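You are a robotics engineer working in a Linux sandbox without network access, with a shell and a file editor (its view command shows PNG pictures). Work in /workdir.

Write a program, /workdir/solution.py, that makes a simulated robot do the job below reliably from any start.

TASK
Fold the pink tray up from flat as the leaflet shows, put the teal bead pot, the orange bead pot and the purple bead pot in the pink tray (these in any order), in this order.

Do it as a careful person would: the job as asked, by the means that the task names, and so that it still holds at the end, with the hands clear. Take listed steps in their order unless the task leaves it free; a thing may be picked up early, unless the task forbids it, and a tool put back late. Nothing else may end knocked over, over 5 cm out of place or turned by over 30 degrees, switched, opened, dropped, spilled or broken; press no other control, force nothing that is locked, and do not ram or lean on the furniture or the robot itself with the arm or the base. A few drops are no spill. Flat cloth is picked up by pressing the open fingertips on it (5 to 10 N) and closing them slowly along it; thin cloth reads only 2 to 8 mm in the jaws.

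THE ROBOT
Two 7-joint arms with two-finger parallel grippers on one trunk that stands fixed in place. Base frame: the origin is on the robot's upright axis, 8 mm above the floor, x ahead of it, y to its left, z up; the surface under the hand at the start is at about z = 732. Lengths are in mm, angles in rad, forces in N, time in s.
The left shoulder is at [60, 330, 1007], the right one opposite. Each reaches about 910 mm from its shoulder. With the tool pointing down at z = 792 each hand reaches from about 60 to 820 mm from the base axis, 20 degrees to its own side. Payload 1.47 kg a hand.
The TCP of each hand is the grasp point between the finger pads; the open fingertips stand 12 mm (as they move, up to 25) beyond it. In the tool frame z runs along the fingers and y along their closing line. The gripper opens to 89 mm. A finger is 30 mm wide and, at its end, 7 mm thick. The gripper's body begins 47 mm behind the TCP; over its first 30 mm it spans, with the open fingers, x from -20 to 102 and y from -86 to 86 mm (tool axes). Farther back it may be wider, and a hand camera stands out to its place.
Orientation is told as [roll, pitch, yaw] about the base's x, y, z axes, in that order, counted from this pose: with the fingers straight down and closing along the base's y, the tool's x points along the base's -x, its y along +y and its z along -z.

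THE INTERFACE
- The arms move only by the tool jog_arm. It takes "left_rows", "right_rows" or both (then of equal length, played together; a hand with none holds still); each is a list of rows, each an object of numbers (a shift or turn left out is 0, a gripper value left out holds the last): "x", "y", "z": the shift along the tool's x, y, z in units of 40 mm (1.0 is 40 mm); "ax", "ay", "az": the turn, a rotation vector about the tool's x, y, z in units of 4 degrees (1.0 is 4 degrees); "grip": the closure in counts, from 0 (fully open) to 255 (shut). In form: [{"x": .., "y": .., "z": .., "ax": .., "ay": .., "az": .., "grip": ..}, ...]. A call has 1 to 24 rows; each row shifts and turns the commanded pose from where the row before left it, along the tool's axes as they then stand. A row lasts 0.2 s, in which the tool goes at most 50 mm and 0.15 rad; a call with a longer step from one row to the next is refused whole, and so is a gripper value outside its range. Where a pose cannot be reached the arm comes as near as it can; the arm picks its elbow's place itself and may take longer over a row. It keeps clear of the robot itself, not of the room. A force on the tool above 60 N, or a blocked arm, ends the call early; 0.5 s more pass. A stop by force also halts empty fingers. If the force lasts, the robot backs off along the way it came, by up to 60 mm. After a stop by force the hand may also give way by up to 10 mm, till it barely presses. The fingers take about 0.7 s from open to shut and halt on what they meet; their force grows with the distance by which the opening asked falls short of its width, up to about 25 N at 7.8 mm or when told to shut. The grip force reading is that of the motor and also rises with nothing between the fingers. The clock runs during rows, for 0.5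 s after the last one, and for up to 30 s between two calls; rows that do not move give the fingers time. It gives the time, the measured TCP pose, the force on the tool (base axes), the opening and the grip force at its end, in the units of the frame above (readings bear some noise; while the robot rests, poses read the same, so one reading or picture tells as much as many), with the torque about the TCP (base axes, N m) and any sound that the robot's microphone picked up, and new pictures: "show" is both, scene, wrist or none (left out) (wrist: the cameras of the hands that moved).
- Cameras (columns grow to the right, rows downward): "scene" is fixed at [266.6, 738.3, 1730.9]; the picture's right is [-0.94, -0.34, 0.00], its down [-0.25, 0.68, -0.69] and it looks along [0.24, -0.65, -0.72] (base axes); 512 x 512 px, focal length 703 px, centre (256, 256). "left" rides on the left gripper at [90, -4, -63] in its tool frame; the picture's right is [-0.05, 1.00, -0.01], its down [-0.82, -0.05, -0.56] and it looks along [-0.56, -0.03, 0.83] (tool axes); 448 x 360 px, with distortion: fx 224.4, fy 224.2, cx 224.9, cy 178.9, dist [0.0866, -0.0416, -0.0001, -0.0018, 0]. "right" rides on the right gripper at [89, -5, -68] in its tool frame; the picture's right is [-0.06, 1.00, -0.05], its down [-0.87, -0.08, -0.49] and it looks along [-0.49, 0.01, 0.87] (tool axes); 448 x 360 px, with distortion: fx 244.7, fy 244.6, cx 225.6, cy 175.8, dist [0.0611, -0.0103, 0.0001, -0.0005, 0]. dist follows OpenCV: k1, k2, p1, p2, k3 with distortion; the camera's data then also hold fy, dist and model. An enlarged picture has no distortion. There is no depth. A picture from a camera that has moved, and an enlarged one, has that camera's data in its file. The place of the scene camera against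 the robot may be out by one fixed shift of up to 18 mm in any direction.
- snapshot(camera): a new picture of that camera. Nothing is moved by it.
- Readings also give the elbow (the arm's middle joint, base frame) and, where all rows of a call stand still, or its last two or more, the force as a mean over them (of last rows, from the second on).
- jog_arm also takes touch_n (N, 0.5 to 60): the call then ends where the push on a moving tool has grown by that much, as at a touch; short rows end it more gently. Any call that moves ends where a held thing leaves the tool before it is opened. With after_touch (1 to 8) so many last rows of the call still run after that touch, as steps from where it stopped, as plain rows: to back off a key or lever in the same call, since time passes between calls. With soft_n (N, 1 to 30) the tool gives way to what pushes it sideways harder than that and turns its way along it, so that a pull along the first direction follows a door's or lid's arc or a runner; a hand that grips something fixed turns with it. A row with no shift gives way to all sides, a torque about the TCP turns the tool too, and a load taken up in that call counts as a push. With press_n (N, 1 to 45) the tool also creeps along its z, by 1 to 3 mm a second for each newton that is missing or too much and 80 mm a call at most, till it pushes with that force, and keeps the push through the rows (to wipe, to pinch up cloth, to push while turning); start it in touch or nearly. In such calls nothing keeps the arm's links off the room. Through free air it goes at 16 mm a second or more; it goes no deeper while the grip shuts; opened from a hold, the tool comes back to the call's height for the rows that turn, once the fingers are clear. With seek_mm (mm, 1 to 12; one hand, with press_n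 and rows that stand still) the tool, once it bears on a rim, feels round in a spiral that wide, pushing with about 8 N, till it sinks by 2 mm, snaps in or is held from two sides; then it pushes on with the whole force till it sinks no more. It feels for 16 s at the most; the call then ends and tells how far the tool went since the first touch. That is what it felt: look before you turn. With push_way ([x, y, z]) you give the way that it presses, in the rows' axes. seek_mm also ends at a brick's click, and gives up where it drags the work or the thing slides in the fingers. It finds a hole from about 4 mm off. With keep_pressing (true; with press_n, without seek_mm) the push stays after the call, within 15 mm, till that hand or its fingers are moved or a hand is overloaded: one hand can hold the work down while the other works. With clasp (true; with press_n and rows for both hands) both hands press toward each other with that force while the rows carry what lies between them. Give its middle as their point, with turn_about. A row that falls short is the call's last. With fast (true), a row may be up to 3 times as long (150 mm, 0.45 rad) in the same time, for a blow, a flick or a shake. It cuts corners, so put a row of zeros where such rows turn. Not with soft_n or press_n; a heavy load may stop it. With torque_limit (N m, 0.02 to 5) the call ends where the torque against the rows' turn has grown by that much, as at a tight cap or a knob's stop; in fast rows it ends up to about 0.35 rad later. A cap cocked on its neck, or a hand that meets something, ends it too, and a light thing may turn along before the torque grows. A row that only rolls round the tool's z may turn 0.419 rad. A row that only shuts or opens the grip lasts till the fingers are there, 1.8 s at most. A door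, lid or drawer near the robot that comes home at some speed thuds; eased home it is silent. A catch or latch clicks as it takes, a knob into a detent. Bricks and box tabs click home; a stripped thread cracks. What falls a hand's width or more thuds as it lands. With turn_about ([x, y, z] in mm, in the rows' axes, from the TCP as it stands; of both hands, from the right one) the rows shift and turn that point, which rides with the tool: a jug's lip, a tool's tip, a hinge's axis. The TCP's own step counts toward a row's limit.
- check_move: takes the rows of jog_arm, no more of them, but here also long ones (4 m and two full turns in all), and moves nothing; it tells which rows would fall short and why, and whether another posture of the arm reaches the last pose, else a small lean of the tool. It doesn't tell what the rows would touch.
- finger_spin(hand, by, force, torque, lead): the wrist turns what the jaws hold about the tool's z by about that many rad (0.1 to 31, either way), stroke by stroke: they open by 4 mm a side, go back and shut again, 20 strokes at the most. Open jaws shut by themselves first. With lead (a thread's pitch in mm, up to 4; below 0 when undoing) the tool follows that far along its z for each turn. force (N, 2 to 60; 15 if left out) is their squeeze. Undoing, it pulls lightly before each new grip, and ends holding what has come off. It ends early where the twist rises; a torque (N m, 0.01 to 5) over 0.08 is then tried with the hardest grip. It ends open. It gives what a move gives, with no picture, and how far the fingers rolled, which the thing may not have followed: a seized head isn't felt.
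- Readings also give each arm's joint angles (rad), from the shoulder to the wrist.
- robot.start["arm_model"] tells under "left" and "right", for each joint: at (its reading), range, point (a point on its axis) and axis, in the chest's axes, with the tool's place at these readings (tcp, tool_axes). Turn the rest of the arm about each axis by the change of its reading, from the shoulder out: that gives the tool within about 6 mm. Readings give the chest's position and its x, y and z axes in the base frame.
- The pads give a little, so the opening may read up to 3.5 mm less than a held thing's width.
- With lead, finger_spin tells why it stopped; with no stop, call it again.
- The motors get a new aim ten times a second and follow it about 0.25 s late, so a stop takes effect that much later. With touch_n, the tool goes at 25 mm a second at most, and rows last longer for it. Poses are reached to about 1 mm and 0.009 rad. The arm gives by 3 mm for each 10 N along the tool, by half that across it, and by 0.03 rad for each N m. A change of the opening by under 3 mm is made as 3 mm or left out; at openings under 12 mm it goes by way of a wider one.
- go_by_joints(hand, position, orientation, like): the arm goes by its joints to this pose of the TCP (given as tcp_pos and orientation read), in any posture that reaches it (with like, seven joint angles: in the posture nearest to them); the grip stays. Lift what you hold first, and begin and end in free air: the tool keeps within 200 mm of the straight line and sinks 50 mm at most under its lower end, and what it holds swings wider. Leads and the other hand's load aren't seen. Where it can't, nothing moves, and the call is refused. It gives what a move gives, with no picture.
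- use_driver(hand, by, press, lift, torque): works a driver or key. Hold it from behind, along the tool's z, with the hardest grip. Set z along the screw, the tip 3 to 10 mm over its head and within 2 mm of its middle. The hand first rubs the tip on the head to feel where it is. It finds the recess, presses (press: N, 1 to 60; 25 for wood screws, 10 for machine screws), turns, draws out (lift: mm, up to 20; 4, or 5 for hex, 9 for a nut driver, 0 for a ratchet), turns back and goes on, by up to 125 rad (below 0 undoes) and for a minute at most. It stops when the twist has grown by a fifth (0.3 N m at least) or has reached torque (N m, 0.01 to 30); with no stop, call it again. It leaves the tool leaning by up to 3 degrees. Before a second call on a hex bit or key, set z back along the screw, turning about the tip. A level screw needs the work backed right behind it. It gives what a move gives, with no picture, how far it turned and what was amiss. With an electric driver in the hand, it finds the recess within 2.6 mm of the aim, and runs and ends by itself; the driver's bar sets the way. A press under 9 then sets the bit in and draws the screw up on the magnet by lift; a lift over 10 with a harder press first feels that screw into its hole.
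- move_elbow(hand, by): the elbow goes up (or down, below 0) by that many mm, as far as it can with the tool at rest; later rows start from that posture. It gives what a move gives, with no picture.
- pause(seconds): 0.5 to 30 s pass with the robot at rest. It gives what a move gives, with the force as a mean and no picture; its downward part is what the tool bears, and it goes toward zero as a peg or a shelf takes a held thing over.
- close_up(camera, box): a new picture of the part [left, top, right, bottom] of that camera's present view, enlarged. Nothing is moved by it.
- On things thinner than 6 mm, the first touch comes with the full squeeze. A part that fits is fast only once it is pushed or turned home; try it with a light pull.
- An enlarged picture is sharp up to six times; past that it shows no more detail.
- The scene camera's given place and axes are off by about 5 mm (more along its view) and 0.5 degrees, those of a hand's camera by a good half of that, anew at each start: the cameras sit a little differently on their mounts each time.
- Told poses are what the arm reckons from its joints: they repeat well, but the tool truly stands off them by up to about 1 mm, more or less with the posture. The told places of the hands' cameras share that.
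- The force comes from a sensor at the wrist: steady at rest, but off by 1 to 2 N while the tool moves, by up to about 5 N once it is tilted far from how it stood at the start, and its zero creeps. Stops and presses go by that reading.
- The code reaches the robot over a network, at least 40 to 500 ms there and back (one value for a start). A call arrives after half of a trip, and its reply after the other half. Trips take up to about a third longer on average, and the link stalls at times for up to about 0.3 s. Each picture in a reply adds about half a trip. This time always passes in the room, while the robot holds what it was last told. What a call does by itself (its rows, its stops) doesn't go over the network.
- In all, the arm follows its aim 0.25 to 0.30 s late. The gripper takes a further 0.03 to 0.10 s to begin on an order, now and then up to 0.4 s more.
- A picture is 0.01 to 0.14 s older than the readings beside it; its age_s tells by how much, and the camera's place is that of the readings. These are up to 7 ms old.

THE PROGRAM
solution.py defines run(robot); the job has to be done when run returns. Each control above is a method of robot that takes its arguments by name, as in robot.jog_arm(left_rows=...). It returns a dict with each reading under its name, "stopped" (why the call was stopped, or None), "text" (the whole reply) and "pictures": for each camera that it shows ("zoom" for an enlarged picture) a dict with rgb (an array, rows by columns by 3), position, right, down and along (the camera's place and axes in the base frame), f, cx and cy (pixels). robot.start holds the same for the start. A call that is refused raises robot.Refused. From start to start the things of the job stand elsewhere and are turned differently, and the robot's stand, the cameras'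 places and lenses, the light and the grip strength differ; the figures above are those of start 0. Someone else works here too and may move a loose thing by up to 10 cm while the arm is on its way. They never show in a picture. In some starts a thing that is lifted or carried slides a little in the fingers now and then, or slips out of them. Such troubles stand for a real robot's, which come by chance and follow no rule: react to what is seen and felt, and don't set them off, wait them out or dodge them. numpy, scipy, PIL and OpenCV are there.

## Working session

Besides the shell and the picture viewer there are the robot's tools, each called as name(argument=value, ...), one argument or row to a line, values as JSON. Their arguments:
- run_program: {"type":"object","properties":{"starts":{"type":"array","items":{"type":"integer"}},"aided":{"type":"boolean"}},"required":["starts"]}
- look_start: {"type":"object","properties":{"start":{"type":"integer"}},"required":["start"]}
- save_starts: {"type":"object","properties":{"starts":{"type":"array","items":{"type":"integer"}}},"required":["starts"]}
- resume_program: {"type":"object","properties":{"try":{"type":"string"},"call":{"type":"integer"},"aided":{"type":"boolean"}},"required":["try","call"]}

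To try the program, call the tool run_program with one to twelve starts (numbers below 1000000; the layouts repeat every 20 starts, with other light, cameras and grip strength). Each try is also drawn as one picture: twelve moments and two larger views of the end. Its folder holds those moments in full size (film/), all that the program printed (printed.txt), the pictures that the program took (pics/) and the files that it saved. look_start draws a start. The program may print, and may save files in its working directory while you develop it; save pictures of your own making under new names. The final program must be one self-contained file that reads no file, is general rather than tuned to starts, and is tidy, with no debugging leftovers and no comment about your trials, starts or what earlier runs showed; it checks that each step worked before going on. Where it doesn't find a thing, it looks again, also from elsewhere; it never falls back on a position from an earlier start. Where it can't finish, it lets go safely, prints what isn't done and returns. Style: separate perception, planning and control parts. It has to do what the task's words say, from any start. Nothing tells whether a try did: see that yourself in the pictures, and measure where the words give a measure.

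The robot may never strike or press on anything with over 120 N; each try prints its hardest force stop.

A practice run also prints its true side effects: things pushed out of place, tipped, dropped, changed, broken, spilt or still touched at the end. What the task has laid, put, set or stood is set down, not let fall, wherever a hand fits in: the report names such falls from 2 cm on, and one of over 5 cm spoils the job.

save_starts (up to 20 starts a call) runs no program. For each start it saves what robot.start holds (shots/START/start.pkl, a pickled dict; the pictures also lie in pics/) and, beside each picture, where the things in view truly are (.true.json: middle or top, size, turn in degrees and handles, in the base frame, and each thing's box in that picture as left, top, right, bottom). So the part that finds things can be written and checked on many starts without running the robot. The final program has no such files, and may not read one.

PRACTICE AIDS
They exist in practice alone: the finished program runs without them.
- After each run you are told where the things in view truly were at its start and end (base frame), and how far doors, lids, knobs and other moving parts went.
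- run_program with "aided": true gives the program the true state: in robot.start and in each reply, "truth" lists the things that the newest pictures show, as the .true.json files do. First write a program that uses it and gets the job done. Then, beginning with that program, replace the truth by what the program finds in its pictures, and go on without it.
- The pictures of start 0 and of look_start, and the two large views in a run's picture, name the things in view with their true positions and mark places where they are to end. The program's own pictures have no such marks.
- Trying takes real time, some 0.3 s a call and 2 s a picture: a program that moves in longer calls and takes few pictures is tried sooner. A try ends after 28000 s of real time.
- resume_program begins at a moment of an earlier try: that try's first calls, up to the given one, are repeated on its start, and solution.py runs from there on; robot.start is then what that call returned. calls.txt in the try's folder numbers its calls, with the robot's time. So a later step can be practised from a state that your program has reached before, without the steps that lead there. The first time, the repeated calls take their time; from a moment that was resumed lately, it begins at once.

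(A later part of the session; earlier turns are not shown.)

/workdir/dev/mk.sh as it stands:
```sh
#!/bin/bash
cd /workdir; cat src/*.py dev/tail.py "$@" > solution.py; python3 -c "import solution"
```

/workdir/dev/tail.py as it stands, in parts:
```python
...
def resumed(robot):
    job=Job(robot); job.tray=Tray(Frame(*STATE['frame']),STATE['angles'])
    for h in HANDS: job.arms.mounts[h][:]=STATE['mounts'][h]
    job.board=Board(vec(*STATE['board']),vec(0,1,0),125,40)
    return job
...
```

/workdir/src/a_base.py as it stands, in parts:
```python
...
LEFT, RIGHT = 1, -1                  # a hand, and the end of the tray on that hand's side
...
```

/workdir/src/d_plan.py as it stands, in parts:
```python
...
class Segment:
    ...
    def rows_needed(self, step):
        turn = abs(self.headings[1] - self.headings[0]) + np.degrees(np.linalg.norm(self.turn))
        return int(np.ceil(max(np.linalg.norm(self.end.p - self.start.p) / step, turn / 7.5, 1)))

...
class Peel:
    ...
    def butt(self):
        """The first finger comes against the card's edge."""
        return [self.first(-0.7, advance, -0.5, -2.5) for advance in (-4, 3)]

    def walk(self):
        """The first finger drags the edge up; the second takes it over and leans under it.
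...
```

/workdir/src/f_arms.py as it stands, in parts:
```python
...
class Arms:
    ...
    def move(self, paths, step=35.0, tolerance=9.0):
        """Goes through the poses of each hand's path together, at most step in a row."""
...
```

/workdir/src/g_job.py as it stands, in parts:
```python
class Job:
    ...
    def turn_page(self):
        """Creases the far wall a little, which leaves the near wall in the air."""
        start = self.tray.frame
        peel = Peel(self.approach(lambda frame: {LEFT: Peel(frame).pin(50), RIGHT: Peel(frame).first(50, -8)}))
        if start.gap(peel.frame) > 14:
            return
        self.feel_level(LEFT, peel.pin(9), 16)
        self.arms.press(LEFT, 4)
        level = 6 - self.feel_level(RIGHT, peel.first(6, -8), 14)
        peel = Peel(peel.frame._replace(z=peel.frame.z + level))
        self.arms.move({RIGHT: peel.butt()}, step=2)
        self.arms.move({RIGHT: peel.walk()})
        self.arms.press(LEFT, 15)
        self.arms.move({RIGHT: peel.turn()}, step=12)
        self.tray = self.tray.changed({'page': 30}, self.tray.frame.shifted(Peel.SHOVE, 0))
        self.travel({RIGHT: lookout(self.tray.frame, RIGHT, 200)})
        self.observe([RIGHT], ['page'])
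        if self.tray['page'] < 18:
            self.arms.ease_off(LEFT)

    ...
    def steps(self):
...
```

```bash
cd /workdir && cat src/b_see.py src/c_see.py
```

```text
# ======================================================================================
# Perception
# ======================================================================================

class View:
    """A picture from a hand camera, with its camera model and its colour classes."""

    def __init__(self, picture, mount):
        self.picture = picture
        self.mount = mount           # shift and turn of the camera on its bracket; shared per hand
        self.rgb = cv2.GaussianBlur(np.asarray(picture['rgb'], np.float32), (0, 0), 0.7) + 4
        self.height, self.width = self.rgb.shape[:2]
        self._classify()

    def _classify(self):
        red, green, blue = np.moveaxis(self.rgb, 2, 0)
        redness, blueness = np.log(red / green), np.log(blue / green)
        burnt = red > 253            # overexposed, so redder than it reads
        grey = (green > 70) & ~burnt & (np.abs(redness) < 0.14) & (np.abs(blueness) < 0.2)
        if grey.any():               # colours count from the table's, which takes out the cast
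            redness -= np.median(redness[grey])
            blueness -= np.median(blueness[grey])
        self.table_level = np.median(green[grey]) if grey.any() else 150.0
        self.redness, self.blueness = redness, blueness
        self.dark = self.rgb.max(axis=2) < 0.45 * self.table_level
        self.pink = (~self.dark & (redness > np.where(burnt, 0.07, 0.11))
                     & (blueness > -0.35 * redness) & (blueness < 0.6 * redness))
        self.neutral = ~self.dark & ~self.pink & (np.hypot(redness, blueness) < 0.11)
        self.wood = ~self.dark & (redness > 0.05) & (blueness < -0.2)
        self.vote = np.where(self.pink, 1, np.where(self.dark | burnt & self.neutral, 0, -1)).astype(np.float32)

    def placement(self):
        """The camera's position, and its axes as rows."""
        axes = np.array([self.picture[key] for key in ('right', 'down', 'along')], float)
        position = np.array(self.picture['position'], float) + self.mount[:3] @ axes
        return position, cv2.Rodrigues(np.radians(self.mount[3:]))[0] @ axes

    def project(self, points):
        """Pixels of base-frame points; those far outside the view stay outside the picture."""
        position, axes = self.placement()
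        local = (np.asarray(points, float) - position) @ axes.T
        depth = np.maximum(local[..., 2], 1e-3)
        x, y = np.clip(local[..., 0] / depth, -8, 8), np.clip(local[..., 1] / depth, -8, 8)
        k1, k2, p1, p2, k3 = self.picture.get('dist', (0, 0, 0, 0, 0))
        r2 = np.minimum(x * x + y * y, 2.0)
        radial = 1 + r2 * (k1 + r2 * (k2 + r2 * k3))
        u = x * radial + 2 * p1 * x * y + p2 * (r2 + 2 * x * x)
        v = y * radial + p1 * (r2 + 2 * y * y) + 2 * p2 * x * y
        f = self.picture['f']
        return np.stack([self.picture['cx'] + f * u, self.picture['cy'] + self.picture.get('fy', f) * v], -1) - 0.5

    def contains(self, pixels, margin=0):
        return np.all((pixels >= margin) & (pixels <= vec(self.width, self.height) - 1 - margin), axis=-1)

    def sample(self, image, pixels, outside=0.0):
        coordinates = [pixels[..., 1], pixels[..., 0]]
        return ndimage.map_coordinates(np.asarray(image, np.float32), coordinates, order=1, cval=outside)


class Tray:
    """The tray's frame and the angles of its creases (0 is flat, 90 is folded).

    Creases are named ('wall', wall), ('ear', wall, end), ('outer', end) and ('roll', end), which
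    stands for each of the two along the top of an end. 'page' is how far the base is turned up
    while the far wall lies on the table.
    """

    def __init__(self, frame, angles=None):
        self.frame = frame
        self.angles = dict(angles or {})

    def __getitem__(self, crease):
        return self.angles.get(crease, 0.0)

    def changed(self, angles=None, frame=None):
        return Tray(frame or self.frame, {**self.angles, **(angles or {})})

    def panels(self):
        """The corners of each panel's middle plane, in the base frame."""
        def panel(origin, u, v, corners):
            return origin + np.array(corners, float) @ np.array([u, v])

        def strip(root, tip, length):
            return [(-root, 0), (root, 0), (tip, length), (-tip, length)]

        across, along = vec(1, 0, 0), vec(0, 1, 0)
        found = {'base': panel(vec(0, -END_Y, 0), across, along, strip(WALL_X, WALL_X, 2 * END_Y))}
        for wall in WALLS:
            angle = self['wall', wall] + (self['page'] if wall == FAR else 0)
            up, inward = vec(wall * cos(angle), 0, sin(angle)), vec(-wall * sin(angle), 0, cos(angle))
            found['wall', wall] = panel(vec(wall * WALL_X, 0, 0), along, up, strip(EAR_Y, EAR_Y, WALL))
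            for end in HANDS:
                angle = self['ear', wall, end]
                found['ear', wall, end] = panel(
                    vec(wall * WALL_X, end * EAR_Y, 0), end * cos(angle) * along + sin(angle) * inward, up, EAR)
        for end in HANDS:
            origin, angle = vec(0, end * END_Y, 0), self['outer', end]
            for name, shape in (('outer', (59, 59, WALL)), ('rim', (56, 56, RIM)), ('inner', (56, 53.5, INNER))):
                way = vec(0, end * cos(angle), sin(angle))
                found[name, end] = panel(origin, across, way, strip(*shape))
                origin, angle = origin + shape[2] * way, angle + self['roll', end]
        spine = vec(WALL_X, 0, 0)
        return {name: self.frame.to_base((corners - spine) @ rot_y(self['page']).T + spine + vec(0, 0, CARD / 2))
                for name, corners in found.items()}

    def edges(self, eye):
        """Both ends of every edge of the faces that are turned to the eye."""
        starts, ends = [], []
        for corners in self.panels().values():
            normal = np.cross(corners[1] - corners[0], corners[2] - corners[1])
            normal *= np.sign(normal @ (eye - corners[0])) / np.linalg.norm(normal)
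            face = corners + normal * CARD / 2
            starts.append(face)
            ends.append(np.roll(face, -1, axis=0))
        return np.vstack(starts), np.vstack(ends)

    def silhouette(self, view):
        mask = np.zeros((view.height, view.width), np.uint8)
        steps = np.linspace(0, 1, 4, endpoint=False)[None, :, None]
        for corners in self.panels().values():
            outline = corners[:, None] + steps * (np.roll(corners, -1, axis=0) - corners)[:, None]
            cv2.fillPoly(mask, [np.round(view.project(outline.reshape(-1, 3)) * 8).astype(np.int32)], 1, shift=3)
        return mask

    def agreement(self, views):
        """The share of the visible silhouette that is pink."""
        votes = np.concatenate([view.vote[self.silhouette(view) > 0] for view in views])
        return (votes > 0).sum() / max((votes != 0).sum(), 500)


def search_tray(tray, views, reach, turn):
    """The place, on a coarse grid round the tray's, where most of its panels cover pink."""
    points = []
    for corners in tray.panels().values():
        middle, sides = corners.mean(axis=0), (corners + np.roll(corners, 1, axis=0)) / 2
        points += [middle[None], middle + 0.85 * (corners - middle), middle + 0.85 * (sides - middle)]
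    points = tray.frame.from_base(np.vstack(points))
    steps = np.arange(-reach, reach + 1, 6.0)
    shifts = np.array([(x, y, 0) for x in steps for y in steps])
    best = (-np.inf, None)
    for yaw in tray.frame.yaw + np.arange(-turn, turn + 1, 3.0):
        placed = tray.frame._replace(yaw=yaw).to_base(points) + shifts[:, None]
        score = sum(view.sample(view.vote, view.project(placed)).sum(axis=1) for view in views)
        if score.max() > best[0]:
            best = (score.max(), Frame(*(tray.frame.origin + shifts[score.argmax()]), wrap(yaw, 180)))
    return tray.changed(frame=best[1])


def match_outline(tray, view, reach):
    """Pairs points on the model's outline with the nearest pink-to-ground step in the picture.

    Gives each point's edge and share along it, and the pixel found with the outline's normal.
    """
    starts, ends = tray.edges(view.placement()[0])
    counts = (np.linalg.norm(ends - starts, axis=1) / 6).astype(int)
    edge = np.repeat(np.arange(len(counts)), counts)
    share = np.concatenate([(np.arange(n) + 1) / (n + 1) for n in counts])[:, None]
    way = (ends - starts)[edge]
    pixel = view.project(starts[edge] + share * way)
    tangent = view.project(starts[edge] + (share + 0.01) * way) - pixel
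    normal = tangent[:, ::-1] * vec(1, -1) / (np.linalg.norm(tangent, axis=1, keepdims=True) + 1e-9)
    mask = tray.silhouette(view)
    ahead, behind = (view.sample(mask, pixel + side * 4 * normal) > 0.5 for side in (1, -1))
    normal[ahead] *= -1
    offsets = np.arange(-reach - 1, reach + 1.1, 0.25)
    profile = view.sample(view.redness, pixel[:, None] + offsets[:, None] * normal[:, None])
    drop = -ndimage.gaussian_filter1d(profile, 3, axis=1, order=1, mode='nearest')
    peak = np.argmax(drop * (1 - 0.3 * np.abs(offsets) / reach), axis=1)
    found = pixel + (offsets[peak, None] - 0.25) * normal          # the brighter pink bleeds outward
    keep = ((ahead != behind) & view.contains(pixel, reach + 2) & (np.abs(offsets[peak]) < reach)
            & (view.sample(view.pink, found - 3 * normal) > 0.5)
            & (view.sample(view.neutral, found + 4 * normal) > 0.5))
    return edge[keep], share[keep], found[keep], normal[keep]


def fit_tray(tray, views, creases=(), height=False, mounts=()):
    """Fits the tray's place and the named creases to its outline in the views.

    The table's height and the cameras' mounts (changed in place) can be fitted along with them.
    """
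    spread = np.r_[30, 30, 15 if height else 1e-3, 10, [25] * len(creases), ([2, 2, 6] + [0.3] * 3) * len(mounts)]
    prior = np.r_[tray.frame, [tray[crease] for crease in creases], np.zeros(6 * len(mounts))]
    values = np.concatenate([prior[:4 + len(creases)], *mounts])

    def build(values):
        for mount, fitted in zip(mounts, values[4 + len(creases):].reshape(-1, 6)):
            mount[:] = fitted
        return tray.changed(dict(zip(creases, values[4:])), Frame(*values[:4]))

    def misfit(values):
        model, parts = build(values), []
        for view, (edge, share, found, normal) in zip(views, matches):
            starts, ends = model.edges(view.placement()[0])
            pixel = view.project(starts[edge] + share * (ends - starts)[edge])
            parts.append(np.sum((pixel - found) * normal, axis=1))
        return np.concatenate(parts)

    for reach in (14, 10, 7, 5, 3, 3):
        matches = [match_outline(build(values), view, reach) for view in views]
        error = misfit(values)
        slope = np.array([(misfit(values + step) - error) * 1e3 for step in np.diag(spread * 1e-3)]).T
        step = np.zeros(len(values))
        for scale in (reach, reach / 2, reach / 4):      # reweighted, so that stray matches drop out
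            weight = 0.3 / (1 + ((error + slope @ step) / scale) ** 2)
            step = -np.linalg.solve(slope.T * weight @ slope + np.eye(len(values)),
                                    slope.T * weight @ error + (values - prior) / spread)
        values = values + step * spread
    return build(values)


def table_grid(x_range, y_range, z, cell):
    x, y = np.meshgrid(np.arange(*x_range, cell), np.arange(*y_range, cell), indexing='ij')
    return np.stack([x, y, np.full(x.shape, z)], -1)


def find_blank(views, table_z):
    """The flat blank, searched for all over the table; None if it isn't in the views."""
    grid = table_grid((150, 900), (-450, 650), table_z, 5.0)
    votes = sum(view.sample(view.vote, view.project(grid)) for view in views)
    density = ndimage.gaussian_filter(votes, 10)
    x, y, _ = grid[np.unravel_index(density.argmax(), density.shape)]
    tray = search_tray(Tray(Frame(x, y, table_z, 0.0)), views, 84, 90)
    tray = fit_tray(fit_tray(tray, views, height=True), views, height=True)
    return tray if tray.agreement(views) > 0.75 else None



def search_angle(tray, views, crease):
    """The angle of a crease at which the tray covers the most pink; in doubt, the one it has."""
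    def score(angle):
        option = tray.changed({crease: angle})
        return sum(view.vote[option.silhouette(view) > 0].sum() for view in views) - 1.5 * abs(angle - tray[crease])
    return tray.changed({crease: max([tray[crease], *range(0, 91, 6)], key=score)})


def track_tray(tray, views, creases=()):
    """The tray as the views show it, starting from how it stood last; None if it isn't there."""
    def fit(guess):
        guess = fit_tray(guess, views)
        for crease in creases:
            guess = search_angle(guess, views, crease)
        return fit_tray(guess, views, creases)

    found = fit(tray)
    if found.agreement(views) < 0.96 or found.frame.gap(tray.frame) > 10:
        searched = fit(search_tray(tray, views, 120, 45))
        if searched.agreement(views) > found.agreement(views) + 0.01:
            found = searched
    return found if found.agreement(views) > 0.7 else None


class TableMap:
    """How far each spot of the table is from the things on it, and from its near edge."""
    CORNER, SIZE, CELL = vec(100, -400), vec(900, 1000), 3.0

    def __init__(self, blank, views):
        grid = table_grid(*zip(self.CORNER, self.CORNER + self.SIZE), blank.frame.z, self.CELL)
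        seen, bare = np.zeros((2, *grid.shape[:2]))
        for view in views:
            pixels = view.project(grid)
            seen += view.sample(~ndimage.binary_dilation(view.dark, iterations=4), pixels)
            bare += view.sample(self._bare_table(blank, view), pixels)
        free = ndimage.median_filter(bare > np.maximum(0.4 * seen, 0.5), 7)
        edge = np.where(free.any(axis=0), free.argmax(axis=0), 0)
        middle = int((blank.frame.y - self.CORNER[1]) / self.CELL)
        columns = np.arange(middle - 50, middle + 50)
        slope, offset, *_ = theilslopes(edge[columns], columns)
        inset = (np.arange(len(free))[:, None] - offset - slope * np.arange(len(edge))) * self.CELL
        taken = ~free & (inset > 12)
        self.inset = inset
        self.distance = (ndimage.distance_transform_edt(~taken) - ndimage.distance_transform_edt(taken)) * self.CELL

    @staticmethod
    def _bare_table(blank, view):
        """The blank, and the even grey areas that border on it."""
        slope = ndimage.gaussian_gradient_magnitude(np.log(view.rgb.sum(axis=2)), 1.0)
        areas, _ = ndimage.label((slope < 0.012) & ~view.dark & (np.hypot(view.redness, view.blueness) < 0.14))
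        card = blank.silhouette(view) > 0
        border = areas[ndimage.binary_dilation(card, iterations=10) & ~card & (areas > 0)]
        table = np.isin(areas, np.flatnonzero(np.bincount(border, minlength=1) > 0.15 * len(border)))
        card = ndimage.binary_dilation(card, iterations=2) & ~view.wood & ~view.dark
        return cv2.morphologyEx((table | card).astype(np.uint8), cv2.MORPH_CLOSE, np.ones((9, 9)))

    def _read(self, field, points):
        cells = (np.asarray(points)[..., :2] - self.CORNER) / self.CELL
        return ndimage.map_coordinates(field, np.moveaxis(cells, -1, 0), order=1, mode='nearest')

    def to_things(self, points):
        return self._read(self.distance, points)

    def to_edge(self, points):
        return self._read(self.inset, points)


Board = namedtuple('Board', 'middle axis half_length half_width')


def largest_area(mask):
    areas, count = ndimage.label(mask)
    return areas == 1 + np.bincount(areas.ravel())[1:].argmax() if count else mask


def find_board(table, views, table_z):
    """The wooden board that the pots stand on; None if it isn't in the views."""
    grid = table_grid((150, 900), (-520, 300), table_z + BOARD, 2.0)
    votes = 0
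    for view in views:
        votes = votes + view.sample(1.0 * view.wood - 1.0 * (view.neutral | view.pink), view.project(grid))
    wood = ndimage.binary_opening((votes > 0.5) & (table.to_edge(grid) > 8), iterations=2)
    points = grid[largest_area(ndimage.binary_closing(wood, iterations=12))][:, :2]
    if len(points) < 1500:
        return None
    middle, sides, angle = cv2.minAreaRect(points.astype(np.float32))
    angle += 90 * (sides[1] > sides[0])
    return Board(vec(*middle, table_z), vec(cos(angle % 180), sin(angle % 180), 0), max(sides) / 2, min(sides) / 2)


def label_tint(view, colour):
    """How strongly each pixel has the colour of that pot's label, and where it clearly has."""
    red, blue = view.redness, view.blueness
    if colour == 'teal':
        return -red, (red < -0.25) & (blue > 0.5 * red) & (blue < -0.4 * red) & ~view.dark
    if colour == 'purple':
        return blue, (blue > 0.2) & (red > 0.3 * blue) & (red < 1.6 * blue) & ~view.dark
    warmth = red - blue
    wood = view.wood & (view.rgb[..., 0] > view.table_level)
    return warmth, (warmth > (np.median(warmth[wood]) + 0.35 if wood.sum() > 5000 else 0.75)) & (blue < -0.35) & ~view.dark


def find_lid(colour, views, near, reach, heights):
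    """The middle of that pot's lid, within reach of near and between the heights; None if it isn't there."""
    tints, masks = zip(*(label_tint(view, colour) for view in views))
    distance = np.hypot(*np.mgrid[-24:25:2, -24:25:2])
    label, rim = distance < 16, (distance > 20) & (distance < 24)
    best = (0, None)
    for height in np.arange(heights[0], heights[1] + 1, 3.0):
        grid = table_grid(near[0] + vec(-reach, reach), near[1] + vec(-reach, reach), height, 2.0)
        cover, seen = 0, 0
        for view, mask in zip(views, masks):
            pixels = view.project(grid)
            cover, seen = cover + view.sample(mask, pixels), seen + view.sample(~view.dark, pixels)
        score = cv2.filter2D(cover / np.maximum(seen, 1), -1, label / label.sum() - rim / rim.sum())
        if score.max() > best[0]:
            best = (score.max(), grid[np.unravel_index(score.argmax(), score.shape)])
    if best[0] < 0.4:
        return None
    spokes = np.array([(cos(angle), sin(angle), 0) for angle in range(0, 360, 8)])

    def blur(circle):
        """Less, the more the tint drops across the circle."""
        middle = vec(*circle[:2], np.clip(circle[2], *heights))
        rings = middle + (circle[3] + vec(-1.2, 1.2))[:, None, None] * spokes
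        return sum(np.tanh(np.diff(view.sample(tint, view.project(rings)), axis=0) * 3).sum()
                   for view, tint in zip(views, tints))

    starts = [np.r_[best[1], radius] + np.vstack([np.zeros(4), np.eye(4)]) for radius in (16, 18)]
    fits = [minimize(blur, start[0], method='Nelder-Mead', options={'initial_simplex': start, 'xatol': 0.05, 'fatol': 0.01})
            for start in starts]
    circle = min(fits, key=lambda fit: fit.fun).x
    return vec(*circle[:2], np.clip(circle[2], *heights))
```

```bash
cd /workdir && cat dev/state.py dev/x1.py dev/last.sh dev/lastn.sh; cat dev/st.py | cut -c1-600; cat runs/046_start103/printed.txt | cut -c1-200 | head -60; sed -n 55,80p runs/045_start103/calls.txt | cut -c1-160
```

```text
import sys,pickle,numpy as np
exec(''.join(open('/workdir/src/'+f).read() for f in ('a_base.py','b_see.py')))
log=pickle.load(open(f'/workdir/runs/{sys.argv[1]}/views.pkl','rb')); n=int(sys.argv[2]); M={}
T=[l for l in log if l[0]=='track']; l=[l for l in T if l[1]<=n][-1]
two=[x for x in T if len(x[4])==2][-1]
M={h:two[4][i][1].tolist() for i,h in enumerate(HANDS)}
if two[4][0][0]['f']!=[x for x in T if len(x[4])==2][0][4][0][0]['f']: M={-h:m for h,m in M.items()}
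tr=track_tray(Tray(Frame(*l[2]),l[3]),[View(p,m) for p,m in l[4]],l[5])
open('/workdir/dev/st.py','w').write('STATE='+repr(dict(frame=[float(x) for x in tr.frame],angles={k:float(v) for k,v in tr.angles.items()},mounts=M,board=T[-1][6].get('pot board',{'centre':[0,0,0]})['centre']))+'\n')
def main(robot):
    job=resumed(robot); a=job.arms; peel=Peel(job.tray.frame)
    job.travel({LEFT: peel.pin(50), RIGHT: peel.first(50, -8)})
    job.feel_level(LEFT, peel.pin(9), 16); a.press(LEFT, 4)
    level = 6 - job.feel_level(RIGHT, peel.first(6, -8), 14); peek(job,'touch','right',RIGHT)
    peel = Peel(peel.frame._replace(z=peel.frame.z + level))
    a.move({RIGHT: peel.butt()}, step=2); peek(job,'butt','right',RIGHT)
    for i,p in enumerate(peel.walk()):
        a.move({RIGHT:[p]}); peek(job,i,'right',RIGHT)
#!/bin/bash
cd /workdir; date; d=$(ls -d runs/* | tail -1); echo $d; grep -v '^####' $d/printed.txt | grep -v '^ *$' | sed 's/rot \[[^]]*\]//' | cut -c1-${1:-200}
#!/bin/bash
cd /workdir; date
for d in $(ls -d runs/* | tail -$1); do echo "== $d"; grep -v '^####' $d/printed.txt | grep -v '^ *$' | sed 's/rot \[[^]]*\]//' | grep -E "${3:-.}" | cut -c1-${2:-200}; done
STATE={'frame': [460.3224308511175, 127.20342551723319, 743.7999990253008, 0.32971845100269814], 'angles': {}, 'mounts': {1: [-1.1988520005337617, -1.2526015012263403, -0.9254484637048681, 0.05166033238598164, 0.2602172358252518, 0.07229823102744078], -1: [-3.3149689480816154, 2.0066263833418394, 1.3297322093450672, 0.23644650193335273, 0.2692463072995492, 0.33576719418129974]}, 'board': [535.0, -203.0, 749.0]}
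   3 feel_level 1 6.3
   6 feel_level -1 6.5
   7 touch err[-0.7 -0.8  0.3]  F [-0.2  0.1  0.8] e [0. 0. 0.] w 50.0
   9 butt err[-0.7 -0.8  0.3]  F [-3.2 -0.4  3.3] e [-1.7  0.2  1. ] w 50.0
   11 0 err[-1.7 -0.8  0.3]  F [-3.2  0.9  2. ] e [-1.1 -0.1  0.1] w 50.0
   13 1 err[-2.7 -0.8  0.3]  F [-2.9  0.4  0.6] e [-0.9 -0.1 -0.2] w 50.0
   15 2 err[-3.7 -0.8  0.3]  F [-2.6  0.6 -0.3] e [-1.2 -0.7 -0.6] w 50.0
   17 3 err[-4.7 -0.8  0.3] wf2 F [-1.9  0.5 -0.3] e [-0.5 -0.4  0.3] w 50.0
   19 4 err[-5.7 -0.8  0.3] wf2 F [-2.4  0.3 -0.2] e [-0.5 -0.3 -0. ] w 50.0
   21 5 err[-5.7 -0.8  0.3] wf3 F [-3.1  0.4  0. ] e [-0.8 -0.2 -0.7] w 50.0
   23 6 err[-5.7 -0.8  0.3] wf3 F [-2.8  0.3  0.3] e [-0.8 -0.1 -0.7] w 50.0
   25 7 err[-7.7 -0.8  0.3] wf3 F [-2.7 -0.1 -0.1] e [-0.3 -0.3 -0.9] w 50.0
   27 8 err[-8.7 -0.8  0.3] wf3 F [-2.4 -0.2  0. ] e [ 0.1 -0.8 -0.9] w 50.0
   29 9 err[-9.7 -0.8  0.3] wf3 F [-2.8 -0.5 -0.3] e [-1.1 -0.2 -0.8] w 50.0
   31 10 err[-10.7  -0.8   0.3] wf4 F [-2.7 -0.2 -0.1] e [-0.5 -0.  -0.3] w 50.0
   33 11 err[-11.7  -0.8   0.3] wf5 F [-1.9 -0.2 -0.1] e [-0.2 -0.1 -0.8] w 50.0
   35 12 err[-11.7  -0.8   0.3] wf6 F [-2.5  0.  -0.1] e [-0.8  0.5  0.4] w 50.0
   37 13 err[-12.7   0.2  -0.7] wf7 F [-2.2 -0.2  0.3] e [-0.6 -0.7 -0.4] w 50.0
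   39 14 err[-13.7  -0.8   0.3] wf8 F [-2.8 -0.2  0.3] e [-0.5  0.4  0.3] w 50.0
   41 15 err[-13.7   0.2  -0.7] wf8 wn2 F [-3.3  0.1  0.2] e [-0.9 -0.   0.3] w 50.0
   43 16 err[-14.7   0.2  -0.7] wf9 wn2 F [-3.3 -0.4  0.3] e [-0.4 -0.2 -0.6] w 50.0
   45 17 err[-14.7   0.2  -0.7] wf8 wn2 F [-1.7  0.   0.3] e [-0.1  0.1  0.5] w 50.0
                                                                                                                                                                                                        
55 98.0 s jog_arm
56 100.5 s go_by_joints
57 102.5 s go_by_joints
58 104.0 s jog_arm
59 104.3 s snapshot
60 104.8 s snapshot
61 106.2 s jog_arm
62 107.7 s jog_arm
63 109.7 s jog_arm
64 111.7 s jog_arm
65 113.2 s jog_arm
66 115.1 s jog_arm
67 117.1 s jog_arm
68 121.7 s jog_arm
69 123.8 s jog_arm
70 129.4 s jog_arm
71 131.8 s jog_arm
72 133.3 s jog_arm
73 135.3 s go_by_joints
74 136.9 s jog_arm
75 137.3 s snapshot
76 139.6 s jog_arm
77 141.6 s jog_arm
78 146.3 s go_by_joints
79 150.7 s go_by_joints
80 152.5 s jog_arm
```

```bash
cd /workdir && grep -n "def " dev/lib*.py | cut -c1-170; sed -n '/def peel/,/^def [a-oq-z]/p' dev/lib3.py | cut -c1-220 | head -80; cat runs/045_start103/printed.txt | cut -c1-160 | grep -v '^ *$' | head -70
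```

```text
dev/lib0.py:4:def rz(a): return Rot.from_euler('z',a,degrees=True).as_matrix()
dev/lib0.py:5:def rv(ax,a): 
dev/lib0.py:7:def down(yaw): return rz(yaw)@R0
dev/lib0.py:11:    def __init__(s,robot):
dev/lib0.py:15:    def meas(s,h):
dev/lib0.py:17:    def force(s,h): return np.array(s.last[h+'_ft_force'])
dev/lib0.py:18:    def take(s,r):
dev/lib0.py:22:    def rows(s,h,poses):
dev/lib0.py:31:    def interp(s,a,b,step,ang=0.13,n=None):
dev/lib0.py:36:    def path(s,h,way,step=40):
dev/lib0.py:41:    def play(s,paths,show=None,**kw):
dev/lib0.py:56:    def go(s,h,way,step=40,**kw):
dev/lib0.py:58:    def turn(s,h,p,y0,y1,g=None):
dev/lib0.py:61:    def grip(s,h,g):
dev/lib0.py:63:    def snap(s,c):
dev/lib0.py:65:    def zoom(s,c,box):
dev/lib0.py:67:    def zoom_at(s,p,half):
dev/lib0.py:72:    def rep(s,h,tag=''):
dev/lib0.py:75:    def angles(s,tag=''):
dev/lib0.py:80:    def __init__(s,start,h):
dev/lib0.py:85:    def fk(s,q):
dev/lib0.py:92:    def ik(s,p,R,q3=0.):
dev/lib0.py:104:def _joints(s,h,p,R,q3=0.):
dev/lib0.py:110:def tiplen(w): return float(np.interp(w,[0,18.6,44,68,89],[25.0,25.3,23.9,19.7,12.5]))
dev/lib0.py:111:def counts(w): return int(round(255*(1-w/88.9)))
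dev/lib0.py:112:def pose_pt(R,local,world): return (np.array(world,float)-R@np.array(local,float),R)
dev/lib0.py:113:def _sync(s,h):
dev/lib1.py:1:def cam(a): return rz(a-180)@R0
dev/lib1.py:5:    def __init__(s,x,y,z,a): s.o=A(x,y,z); s.a=a; s.R=rz(a)
dev/lib1.py:6:    def __call__(s,p,R,loc=TIP,g=None):
dev/lib1.py:9:    def inv(s,p): return s.R.T@(np.array(p)-s.o)
dev/lib1.py:10:def tipof(b,h,loc=TIP):
dev/lib1.py:12:def touch(b,h,depth=12,n=3):
dev/lib1.py:16:def hold(b,h,n,way=None):
dev/lib1.py:20:def truefr(b,Z,snap=True):
dev/lib1.py:24:def both(b,L,R,step=40,**kw):
dev/lib1.py:30:def look(b,tag=''):
dev/lib1.py:34:def play2(s,paths,show=None,tol=8,**kw):
dev/lib1.py:42:def chk(b,h,way,tag=''):
dev/lib1.py:45:def run(robot):
dev/lib2.py:2:def sub(F,a): return Fr(*F.o,F.a+a)
dev/lib2.py:3:def crease_path(F,y,th0,th1,w=0,p0=42):
dev/lib2.py:12:def hold_base(b,h,F,x,y=62,w=35,n=22):
dev/lib2.py:18:def unhold(b,h):
dev/lib2.py:23:def ear_path(F,sx,sy,th1=165,z=26):
dev/lib2.py:32:def over(q,dz): return (q[0]+A(0,0,dz),q[1])
dev/lib2.py:33:def ear_path(F,sx,sy,th1=160,z=27,wall=75):
dev/lib2.py:42:def ear(b,h,F,sx,sy,**k):
dev/lib2.py:46:def peel_end(b,h,o,F,Z):
dev/lib2.py:54:    def a1(hh,adv,rho,psi): return E((-96-L+adv,27,z+hh),O(rho,psi,0),f1)
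dev/lib2.py:55:    def a2(hh,adv,rho,psi,phi,d=5): return E((-96-np.sqrt(L*L-hh*hh)+adv,-27,z+hh),O(rho,psi,phi),f2-A(0,0,d))
dev/lib2.py:64:def roll(b,h,F,Z):
dev/lib2.py:67:    def at(x,z,w): return E((x-w/2,0,z),R,A(0,0,tiplen(w)),counts(w))
dev/lib2.py:72:    def c(g,r): g=rad(g); return T+r*A(np.sin(g),np.cos(g))+3.25*A(-np.cos(g),np.sin(g))
dev/lib2.py:79:def touch(b,h,depth=12,n=3):
dev/lib3.py:1:def u_(t): return A(-np.cos(rad(t)),np.sin(rad(t)))
dev/lib3.py:2:def n_(t): return A(-np.sin(rad(t)),-np.cos(rad(t)))
dev/lib3.py:3:def flap(al,be,r): return A(-96,.75)+46*u_(al)+5*u_((al+be)/2)+r*u_(be)+.75*n_(be)
dev/lib3.py:4:def crease(b,h,F,top=220):
dev/lib3.py:7:    def at(c,w): return E((c[0]+w/2,0,c[1]),R,A(0,0,tiplen(w)),counts(w))
dev/lib3.py:15:def roll(b,h,F):
dev/lib3.py:18:    def at(c,w): return E((c[0]-w/2,0,c[1]),R,A(0,0,tiplen(w)),counts(w))
dev/lib3.py:28:def wallpose(F,h,sx,th,d=20,g=None,y=58):
dev/lib3.py:31:def hold_wall(b,h,F,sx,th=87):
dev/lib3.py:34:def roll(b,h,F):
dev/lib3.py:37:    def at(c,w): return E((c[0]-w/2,0,c[1]),R,A(0,0,tiplen(w)),counts(w))
dev/lib3.py:50:def play3(s,paths,show=None,tol=10,**kw):
   11 see [491.6 127.5  29.8] 1.00  | err[  6.6 -16.5   1.8] 
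   13 see [491.1 127.9  29.8] 0.99  | err[  6.1 -16.1   1.8] 
   16 feel_level 1 15.0
16 survey
   34 see [484.5 139.2  26.7] 0.98  | err[-0.5 -4.8 -1.3] 
   34 see [487.5 137.3  29.4] 0.98  | err[ 2.5 -6.7  1.4] 
34 slide_blank
   40 see [485.6 142.7  28. ] 0.98  | err[ 0.6 -1.3 -0. ] 
   43 feel_level -1 6.6
   45 feel_level 1 6.6
   54 see [460.5 127.6   0.3] 1.00  | err[ 0.5 -1.4  0.3] 
54 turn_page
   60 see [460.3 127.2   0.3] 1.00  | err[ 0.3 -1.8  0.3] 
   63 feel_level 1 6.4
   66 feel_level -1 6.5
   75 see [477.7 126.    0.8] 0.97 p0 | err[-0.3 -2.  -0.2] 
76 slide_blank
   82 see [474.3 128.4   0.5] 0.98  | err[ 0.3 -0.6 -0.5] 
   85 feel_level -1 6.6
   87 feel_level 1 6.3
   95 see [462.1 126.9   0.7] 1.00  | err[ 0.1 -1.1 -0.3] 
95 turn_page
   101 see [461.8 126.7   0.7] 1.00  | err[-0.2 -1.3 -0.3] 
   104 feel_level 1 6.3
   107 feel_level -1 6.5
   116 see [476.7 125.5   1.3] 0.98 p29 | err[-6.3 -2.5  0.3] wf28
   121 grip -1 2.1
126 crease_wall -1 90
FAILED 127 Failure('the right hand fell short of its goal') ['fold_long_walls', 'g', 'crease_wall', 'move']
[474.  265.2 926.6] [ 0.2 -0.1 -0.1  2.3 -0.   1.   1.8] [443.2  50.9 784.5] [-2.5 -1.5  2.4  0.5 -1.9 -1.7  2. ]
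```

```bash
cd /workdir && ls runs/045_start103 runs/045_start103/film runs/046_start103/pics | head -80; cat dev/mont.py
```

```text
runs/045_start103:
calls.txt
film
film.png
pics
printed.txt
solution.py
views.pkl

runs/045_start103/film:
00_0s.png
01_19s.png
02_37s.png
03_53s.png
04_72s.png
05_96s.png
06_110s.png
07_132s.png
08_160s.png
09_190s.png
10_228s.png
11_250s.png

runs/046_start103/pics:
077_right.json
077_right.png
085_right.json
085_right.png
088_right.json
088_right.png
090_right.json
090_right.png
092_right.json
092_right.png
094_right.json
094_right.png
096_right.json
096_right.png
099_right.json
099_right.png
101_right.json
101_right.png
103_right.json
103_right.png
105_right.json
105_right.png
108_right.json
108_right.png
110_right.json
110_right.png
112_right.json
112_right.png
114_right.json
114_right.png
116_right.json
116_right.png
119_right.json
119_right.png
121_right.json
121_right.png
123_right.json
123_right.png
125_right.json
125_right.png
127_right.json
127_right.png
import sys
from PIL import Image, ImageDraw
def mont(fs,out,cols=3,size=None):
    ims=[Image.open(f).convert('RGB') for f in fs]
    if size: ims=[i.resize((size,int(i.size[1]*size/i.size[0])),Image.LANCZOS) for i in ims]
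    w=max(i.size[0] for i in ims);h=max(i.size[1] for i in ims)
    rows=(len(ims)+cols-1)//cols
    W=Image.new('RGB',(cols*w,rows*h))
    d=ImageDraw.Draw(W)
    for k,i in enumerate(ims):
        W.paste(i,((k%cols)*w,(k//cols)*h))
        d.text(((k%cols)*w+3,(k//cols)*h+3),fs[k].split('/')[-1],fill=(255,255,0))
    W.save(out)
if __name__=='__main__':
    mont(sys.argv[4:],sys.argv[1],int(sys.argv[2]),int(sys.argv[3]) or None)
```

```bash
cd /workdir && P=runs/046_start103/pics; python3 dev/mont.py dev/m.png 3 448 $P/085_right.png $P/094_right.png $P/099_right.png $P/108_right.png $P/116_right.png $P/127_right.png; sed -n 46,63p dev/lib2.py | cut -c1-240
```

```text
def peel_end(b,h,o,F,Z):
    sg=1 if h=='left' else -1
    hold(b,o,4); b.rep(o,'light')
    F=truefr(b,Z); E=sub(F,-90*sg); L=94; f2=A(15,27,23.0); f1=A(15,-27,23.0)
    b.joints(h,*E((-214,0,90),cam(0))[:2])
    b.go(h,[E((-214,0,6),cam(0),g=counts(50))],step=20)
    touch(b,h); z=tipof(b,h,f1)[2]-Z; print('z',z)
    O=lambda rho,psi,phi: rv(Y_,-phi)@rz(psi)@rv(X_,rho)@cam(0)
    def a1(hh,adv,rho,psi): return E((-96-L+adv,27,z+hh),O(rho,psi,0),f1)
    def a2(hh,adv,rho,psi,phi,d=5): return E((-96-np.sqrt(L*L-hh*hh)+adv,-27,z+hh),O(rho,psi,phi),f2-A(0,0,d))
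    b.go(h,[a1(-.7,-4,-.5,-2.5),a1(-.7,3.5,-.5,-2.5)],step=2); b.rep(h); look(b)
    for seq in ([a1(.3,4,.5,-2.5),a1(2,4.5,2,-2.5),a1(4,5,4,-2.5),a1(6,5,6,-2.5),a1(8,5.2,7,-2.5),a1(8,5.2,7,0),a1(8,5.2,7,2.5)],
                [a2(12,8,7,2.5,8),a2(17,8,6,2.5,16),a2(22,8,4,2.5,24),a2(27,8,2,2.5,30),a2(34,8,0,2.5,30),a2(42,8,0,0,30)]):
        b.play({h:seq}); b.rep(h); look(b)
    hold(b,o,22)
    S=lambda a:L*np.sin(rad(a))
    b.go(h,[a2(S(a),7,0,0,phi,d) for a,phi,d in ((40,30,10),(55,30,18),(65,25,22),(78,12,25),(90,0,25))],step=12); b.rep(h,'up'); look(b); b.snap(h)
    b.go(h,[a2(S(a),7,0,0,phi,d) for a,phi,d in ((65,25,22),(40,30,12))]+[a2(S(40),-15,0,0,30,12),E((-180,0,120),cam(0))],step=15); look(b,'free')
```

View /workdir/dev/m.png

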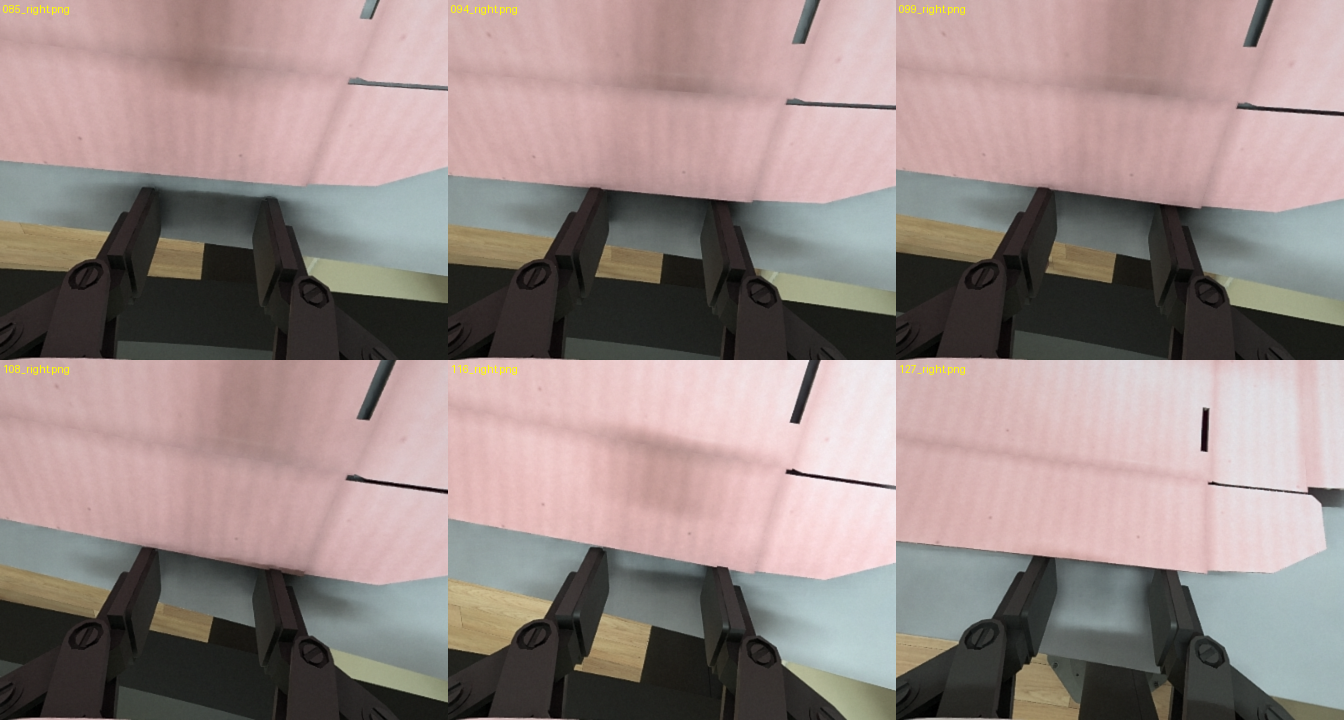

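```bash
cd /workdir && python3 - <<'E'
import re
p='src/d_plan.py'; s=open(p).read()
s=s.replace("/ step, turn / 7.5, 1)))","/ step, turn / min(step / 2, 7.5), 1)))")
open(p,'w').write(s)
p='src/g_job.py'; s=open(p).read()
s=s.replace("""        self.arms.move({RIGHT: peel.butt()}, step=2)
        self.arms.move({RIGHT: peel.walk()})
""","""        self.arms.move({RIGHT: peel.butt()}, step=2)
        self.arms.move({RIGHT: peel.walk()}, step=2)
""")
open(p,'w').write(s)
E
cat > dev/x2.py <<'E'
def main(robot):
    job=resumed(robot); job.place_blank=lambda:None
    for name,step in job.steps()[1:]: step()
    print('DONE')
E
dev/mk.sh dev/st.py dev/x2.py
```

```text
(no output)
```

resume_program(
  try="045_start103",
  call=60,
  aided=true,
)

```text
start 103: the program ran to its end; ended at 577 s after 256 calls; force stops 0; side effects: none; picture: runs/047_start103/film.png
truly, at the start (base frame, mm): pink tray middle [485.0, 144.0, 744.0], turned -62.0 degrees; bead pot middle [470.0, -168.0, 774.0], turned 100.0 degrees; pink tray inside top [489.0, 146.0, 745.0], turned -62.0 degrees; bead pot middle [539.0, -216.0, 774.0], turned -63.0 degrees; bead pot middle [612.0, -247.0, 774.0], turned -69.0 degrees; pink tray left outer wall middle [429.0, 249.0, 744.0], turned to 0.0 degrees (shut 90.0, open 0.0); pink tray left front ear middle [359.0, 211.0, 744.0], turned to -0.0 degrees (shut 90.0, open 0.0); pink tray front wall middle [413.0, 105.0, 744.0], turned to -0.0 degrees (shut 90.0, open 0.0); pink tray left wall top middle [418.0, 271.0, 744.0], turned to -0.0 degrees (shut 90.0, open 0.0); pink tray left inner wall middle [406.0, 293.0, 744.0], turned to -0.0 degrees (shut 90.0, open 0.0); pink tray left back ear middle [500.0,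 286.0, 744.0], turned to 0.0 degrees (shut 90.0, open 0.0); pink tray back wall middle [557.0, 182.0, 744.0], turned to -0.0 degrees (shut 90.0, open 0.0); pot board middle [535.0, -203.0, 749.0], turned -125.0 degrees; pink tray right outer wall middle [541.0, 39.0, 744.0], turned to 0.0 degrees (shut 90.0, open 0.0); pink tray right front ear middle [471.0, 1.0, 744.0], turned to -0.0 degrees (shut 90.0, open 0.0); pink tray right wall top middle [553.0, 16.0, 744.0], turned to -0.0 degrees (shut 90.0, open 0.0)
truly, at the end (base frame, mm): pink tray middle [484.0, 127.0, 744.0], turned -89.0 degrees; bead pot middle [484.0, 180.0, 764.0], turned 100.0 degrees; pink tray inside top [488.0, 127.0, 745.0], turned -89.0 degrees; bead pot middle [482.0, 126.0, 764.0], turned -93.0 degrees; bead pot middle [484.0, 70.0, 764.0], turned -68.0 degrees; pink tray right wall top middle [485.0, 33.0, 791.0], turned to 82.6 degrees (shut 90.0, open 0.0); pink tray right outer wall middle [485.0, 31.0, 768.0], turned to 89.4 degrees (shut 90.0, open 0.0); pink tray right inner wall middle [485.0, 36.0, 768.0], turned to 96.5 degrees (shut 90.0, open 0.0); pink tray right front ear middle [450.0, 33.0, 768.0], turned to 89.4 degrees (shut 90.0, open 0.0); pink tray right back ear middle [521.0, 34.0, 768.0], turned to 89.4 degrees (shut 90.0, open 0.0); pink tray front wall middle [423.0, 126.0, 767.0], turned to 84.2 degrees (shut 90.0, open 0.0); pink tray back wall middle [545.0, 128.0, 767.0], turned to 84.2 degrees (shut 90.0, open 0.0); pot board middle [535.0, -203.0, 749.0], turned -125.0 degrees; pink tray left wall top middle [482.0, 221.0, 791.0], turned to 85.8 degrees (shut 90.0, open 0.0); pink tray left inner wall middle [482.0, 218.0, 768.0], turned to 93.2 degrees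 (shut 90.0, open 0.0); pink tray left front ear middle [447.0, 220.0, 768.0], turned to 89.4 degrees (shut 90.0, open 0.0)
truly, parts that move: pink tray left outer wall turns from 90 (shut) to 0 (open) degrees: 0 at the start, 0 to 90.5 on the way, 89.3 at the end; pink tray left front ear turns from 90 (shut) to 0 (open) degrees: -0 at the start, -0.1 to 122.2 on the way, 89.4 at the end; pink tray front wall turns from 90 (shut) to 0 (open) degrees: -0 at the start, -0 to 135 on the way, 84.2 at the end; pink tray left wall top turns from 90 (shut) to 0 (open) degrees: -0 at the start, -0 to 101 on the way, 85.8 at the end; pink tray left inner wall turns from 90 (shut) to 0 (open) degrees: -0 at the start, -0 to 96.3 on the way, 93.2 at the end; pink tray left back ear turns from 90 (shut) to 0 (open) degrees: 0 at the start, -0.3 to 122.5 on the way, 89.4 at the end; pink tray back wall turns from 90 (shut) to 0 (open) degrees: -0 at the start, -0 to 136.4 on the way, 84.2 at the end; pink tray right outer wall turns from 90 (shut) to 0 (open) degrees: 0 at the start, 0 to 90.6 on the way, 89.4 at the end
```

```bash
cd /workdir && dev/last.sh
```

```text
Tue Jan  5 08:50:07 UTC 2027
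runs/047_start103
0 turn_page
   3 see [460.3 126.9   0.4] 1.00  | err[ 0.3 -2.1  0.4] 
   6 feel_level 1 6.5
   9 feel_level -1 6.3
   20 see [473.4 125.7   0.8] 0.98 p29 | err[-6.6 -2.3 -0.2] wf28
   25 grip -1 2.1
30 crease_wall -1 90 105
32 take_wall 1 22
   34 see [473.9 126.7   0.8] 0.99 wn87 wf29 | err[ 0.9 -0.3 -0.2] wf30 wn86
   39 grip 1 2.1
44 crease_wall 1 60 136
46 take_wall -1 22
   48 see [476.9 125.9   1.3] 1.00 wn53 wf87 | err[ 0.9 -2.1  0.3] wf86 wn53
   53 grip -1 2.1
58 crease_wall -1 80 136
60 fold_ears 1
   62 see [478.1 127.6   1.4] 0.99 wf72 enL0 efL-0 | err[ 1.1 -0.4  0.4] wf71 wn86
   72 see [477.9 127.6   1.5] 0.99 wf66 enL86 efL86 | err[ 0.9 -0.4  0.5] efL75 enL76 wf65 wn86
72 fold_ears -1
72 take_wall 1 6
   74 see [477.8 127.6   1.4] 0.99 wn87 wf65 | err[ 0.8 -0.4  0.4] efL75 enL76 wf65 wn86
   79 grip 1 2.1
   87 see [477.8 126.    1.6] 1.00 wn71 enR-0 efR-0 | err[-0.2 -2.   0.6] efL75 enL76 wf86 wn70
   97 see [477.4 126.2   1.7] 1.00 wn66 enR81 efR87 | err[-0.6 -1.8  0.7] efL75 efR76 enL76 enR74 wf86 wn66
97 raise_end -1
   99 see [477.3 126.3   1.7] 1.00 oR0 | err[-0.7 -1.7  0.7] efL75 efR76 enL76 enR74 wf86 wn66
   110 see [476.5 126.6   2. ] 0.99 oR42 | err[-1.5 -1.4  1. ] efL75 efR82 enL76 enR74 wf86 wn62
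110 raise_end 1
110 take_wall -1 6
   112 see [478.5 127.    1.4] 0.99 wn62 wf87 | err[ 0.5 -1.   0.4] efL75 efR82 enL76 enR74 wf86 wn62
   117 grip -1 2.1
   125 see [479.8 127.8   1.7] 0.98 oL2 | err[ 1.8 -0.2  0.7] efL75 efR76 enL76 enR82 oR38 wf71 wn86
   136 see [481.1 126.9   1.6] 0.97 oL42 | err[ 2.1 -0.1  0.6] efL75 efR76 enL81 enR80 oR38 wf69 wn85
136 clamp_ears 1
   143 see [480.8 126.9   1.4] 0.99 wn71 wf69 | err[ 0.8 -0.1  0.4] efL75 efR76 enL76 enR74 oL40 oR38 wn71
   147 see [481.  127.1   1.5] 0.98  | err[1.  0.1 0.5] efL75 efR76 enL76 enR74 oL40 wf69 wn71
   150 feel_level 1 9.6
151 roll_end -1
   153 see [481.5 125.4   1.1] 0.94 oR37 | err[ 0.5 -1.6  0.1] efL74 efR84 enL75 enR86 oL8 wf88 wn90
   164 grip -1 6.3
165 roll_end 1
   169 see [483.4 126.5   1. ] 0.99 oL15 | err[ 0.4 -1.5 -0. ] efL77 efR90 enL79 enR90 iR98 oR90 tR82 wf89 wn89
   180 grip 1 6.3
   188 see [483.1 125.4   0.3] 1.00 oR91 oL91 | err[ 0.1 -0.6 -0.7] efL89 efR89 enL89 enR89 iL93 iR96 oL89 oR89 tL86 tR83 wf84
188 pack_pots
   199 lid teal [ 470.  -169.4  794.1] [-0.  -1.4  1.1]
   199 lid orange [ 539.  -216.3  795.4] [ 0.  -0.3  2.4]
   199 lid purple [ 611.8 -248.   794.9] [-0.2 -1.   1.9]
   207 lid teal [ 469.8 -167.3  795.4] [-0.2  0.7  2.4]
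   212 grip -1 39.5
   215 feel_level -1 8.6
   225 lid orange [ 538.6 -215.4  795.4] [-0.4  0.6  2.4]
   230 grip -1 39.9
   233 feel_level -1 9.0
   243 lid purple [ 611.7 -246.2  796.2] [-0.3  0.8  3.2]
   248 grip -1 39.9
   251 feel_level -1 7.8
DONE
```

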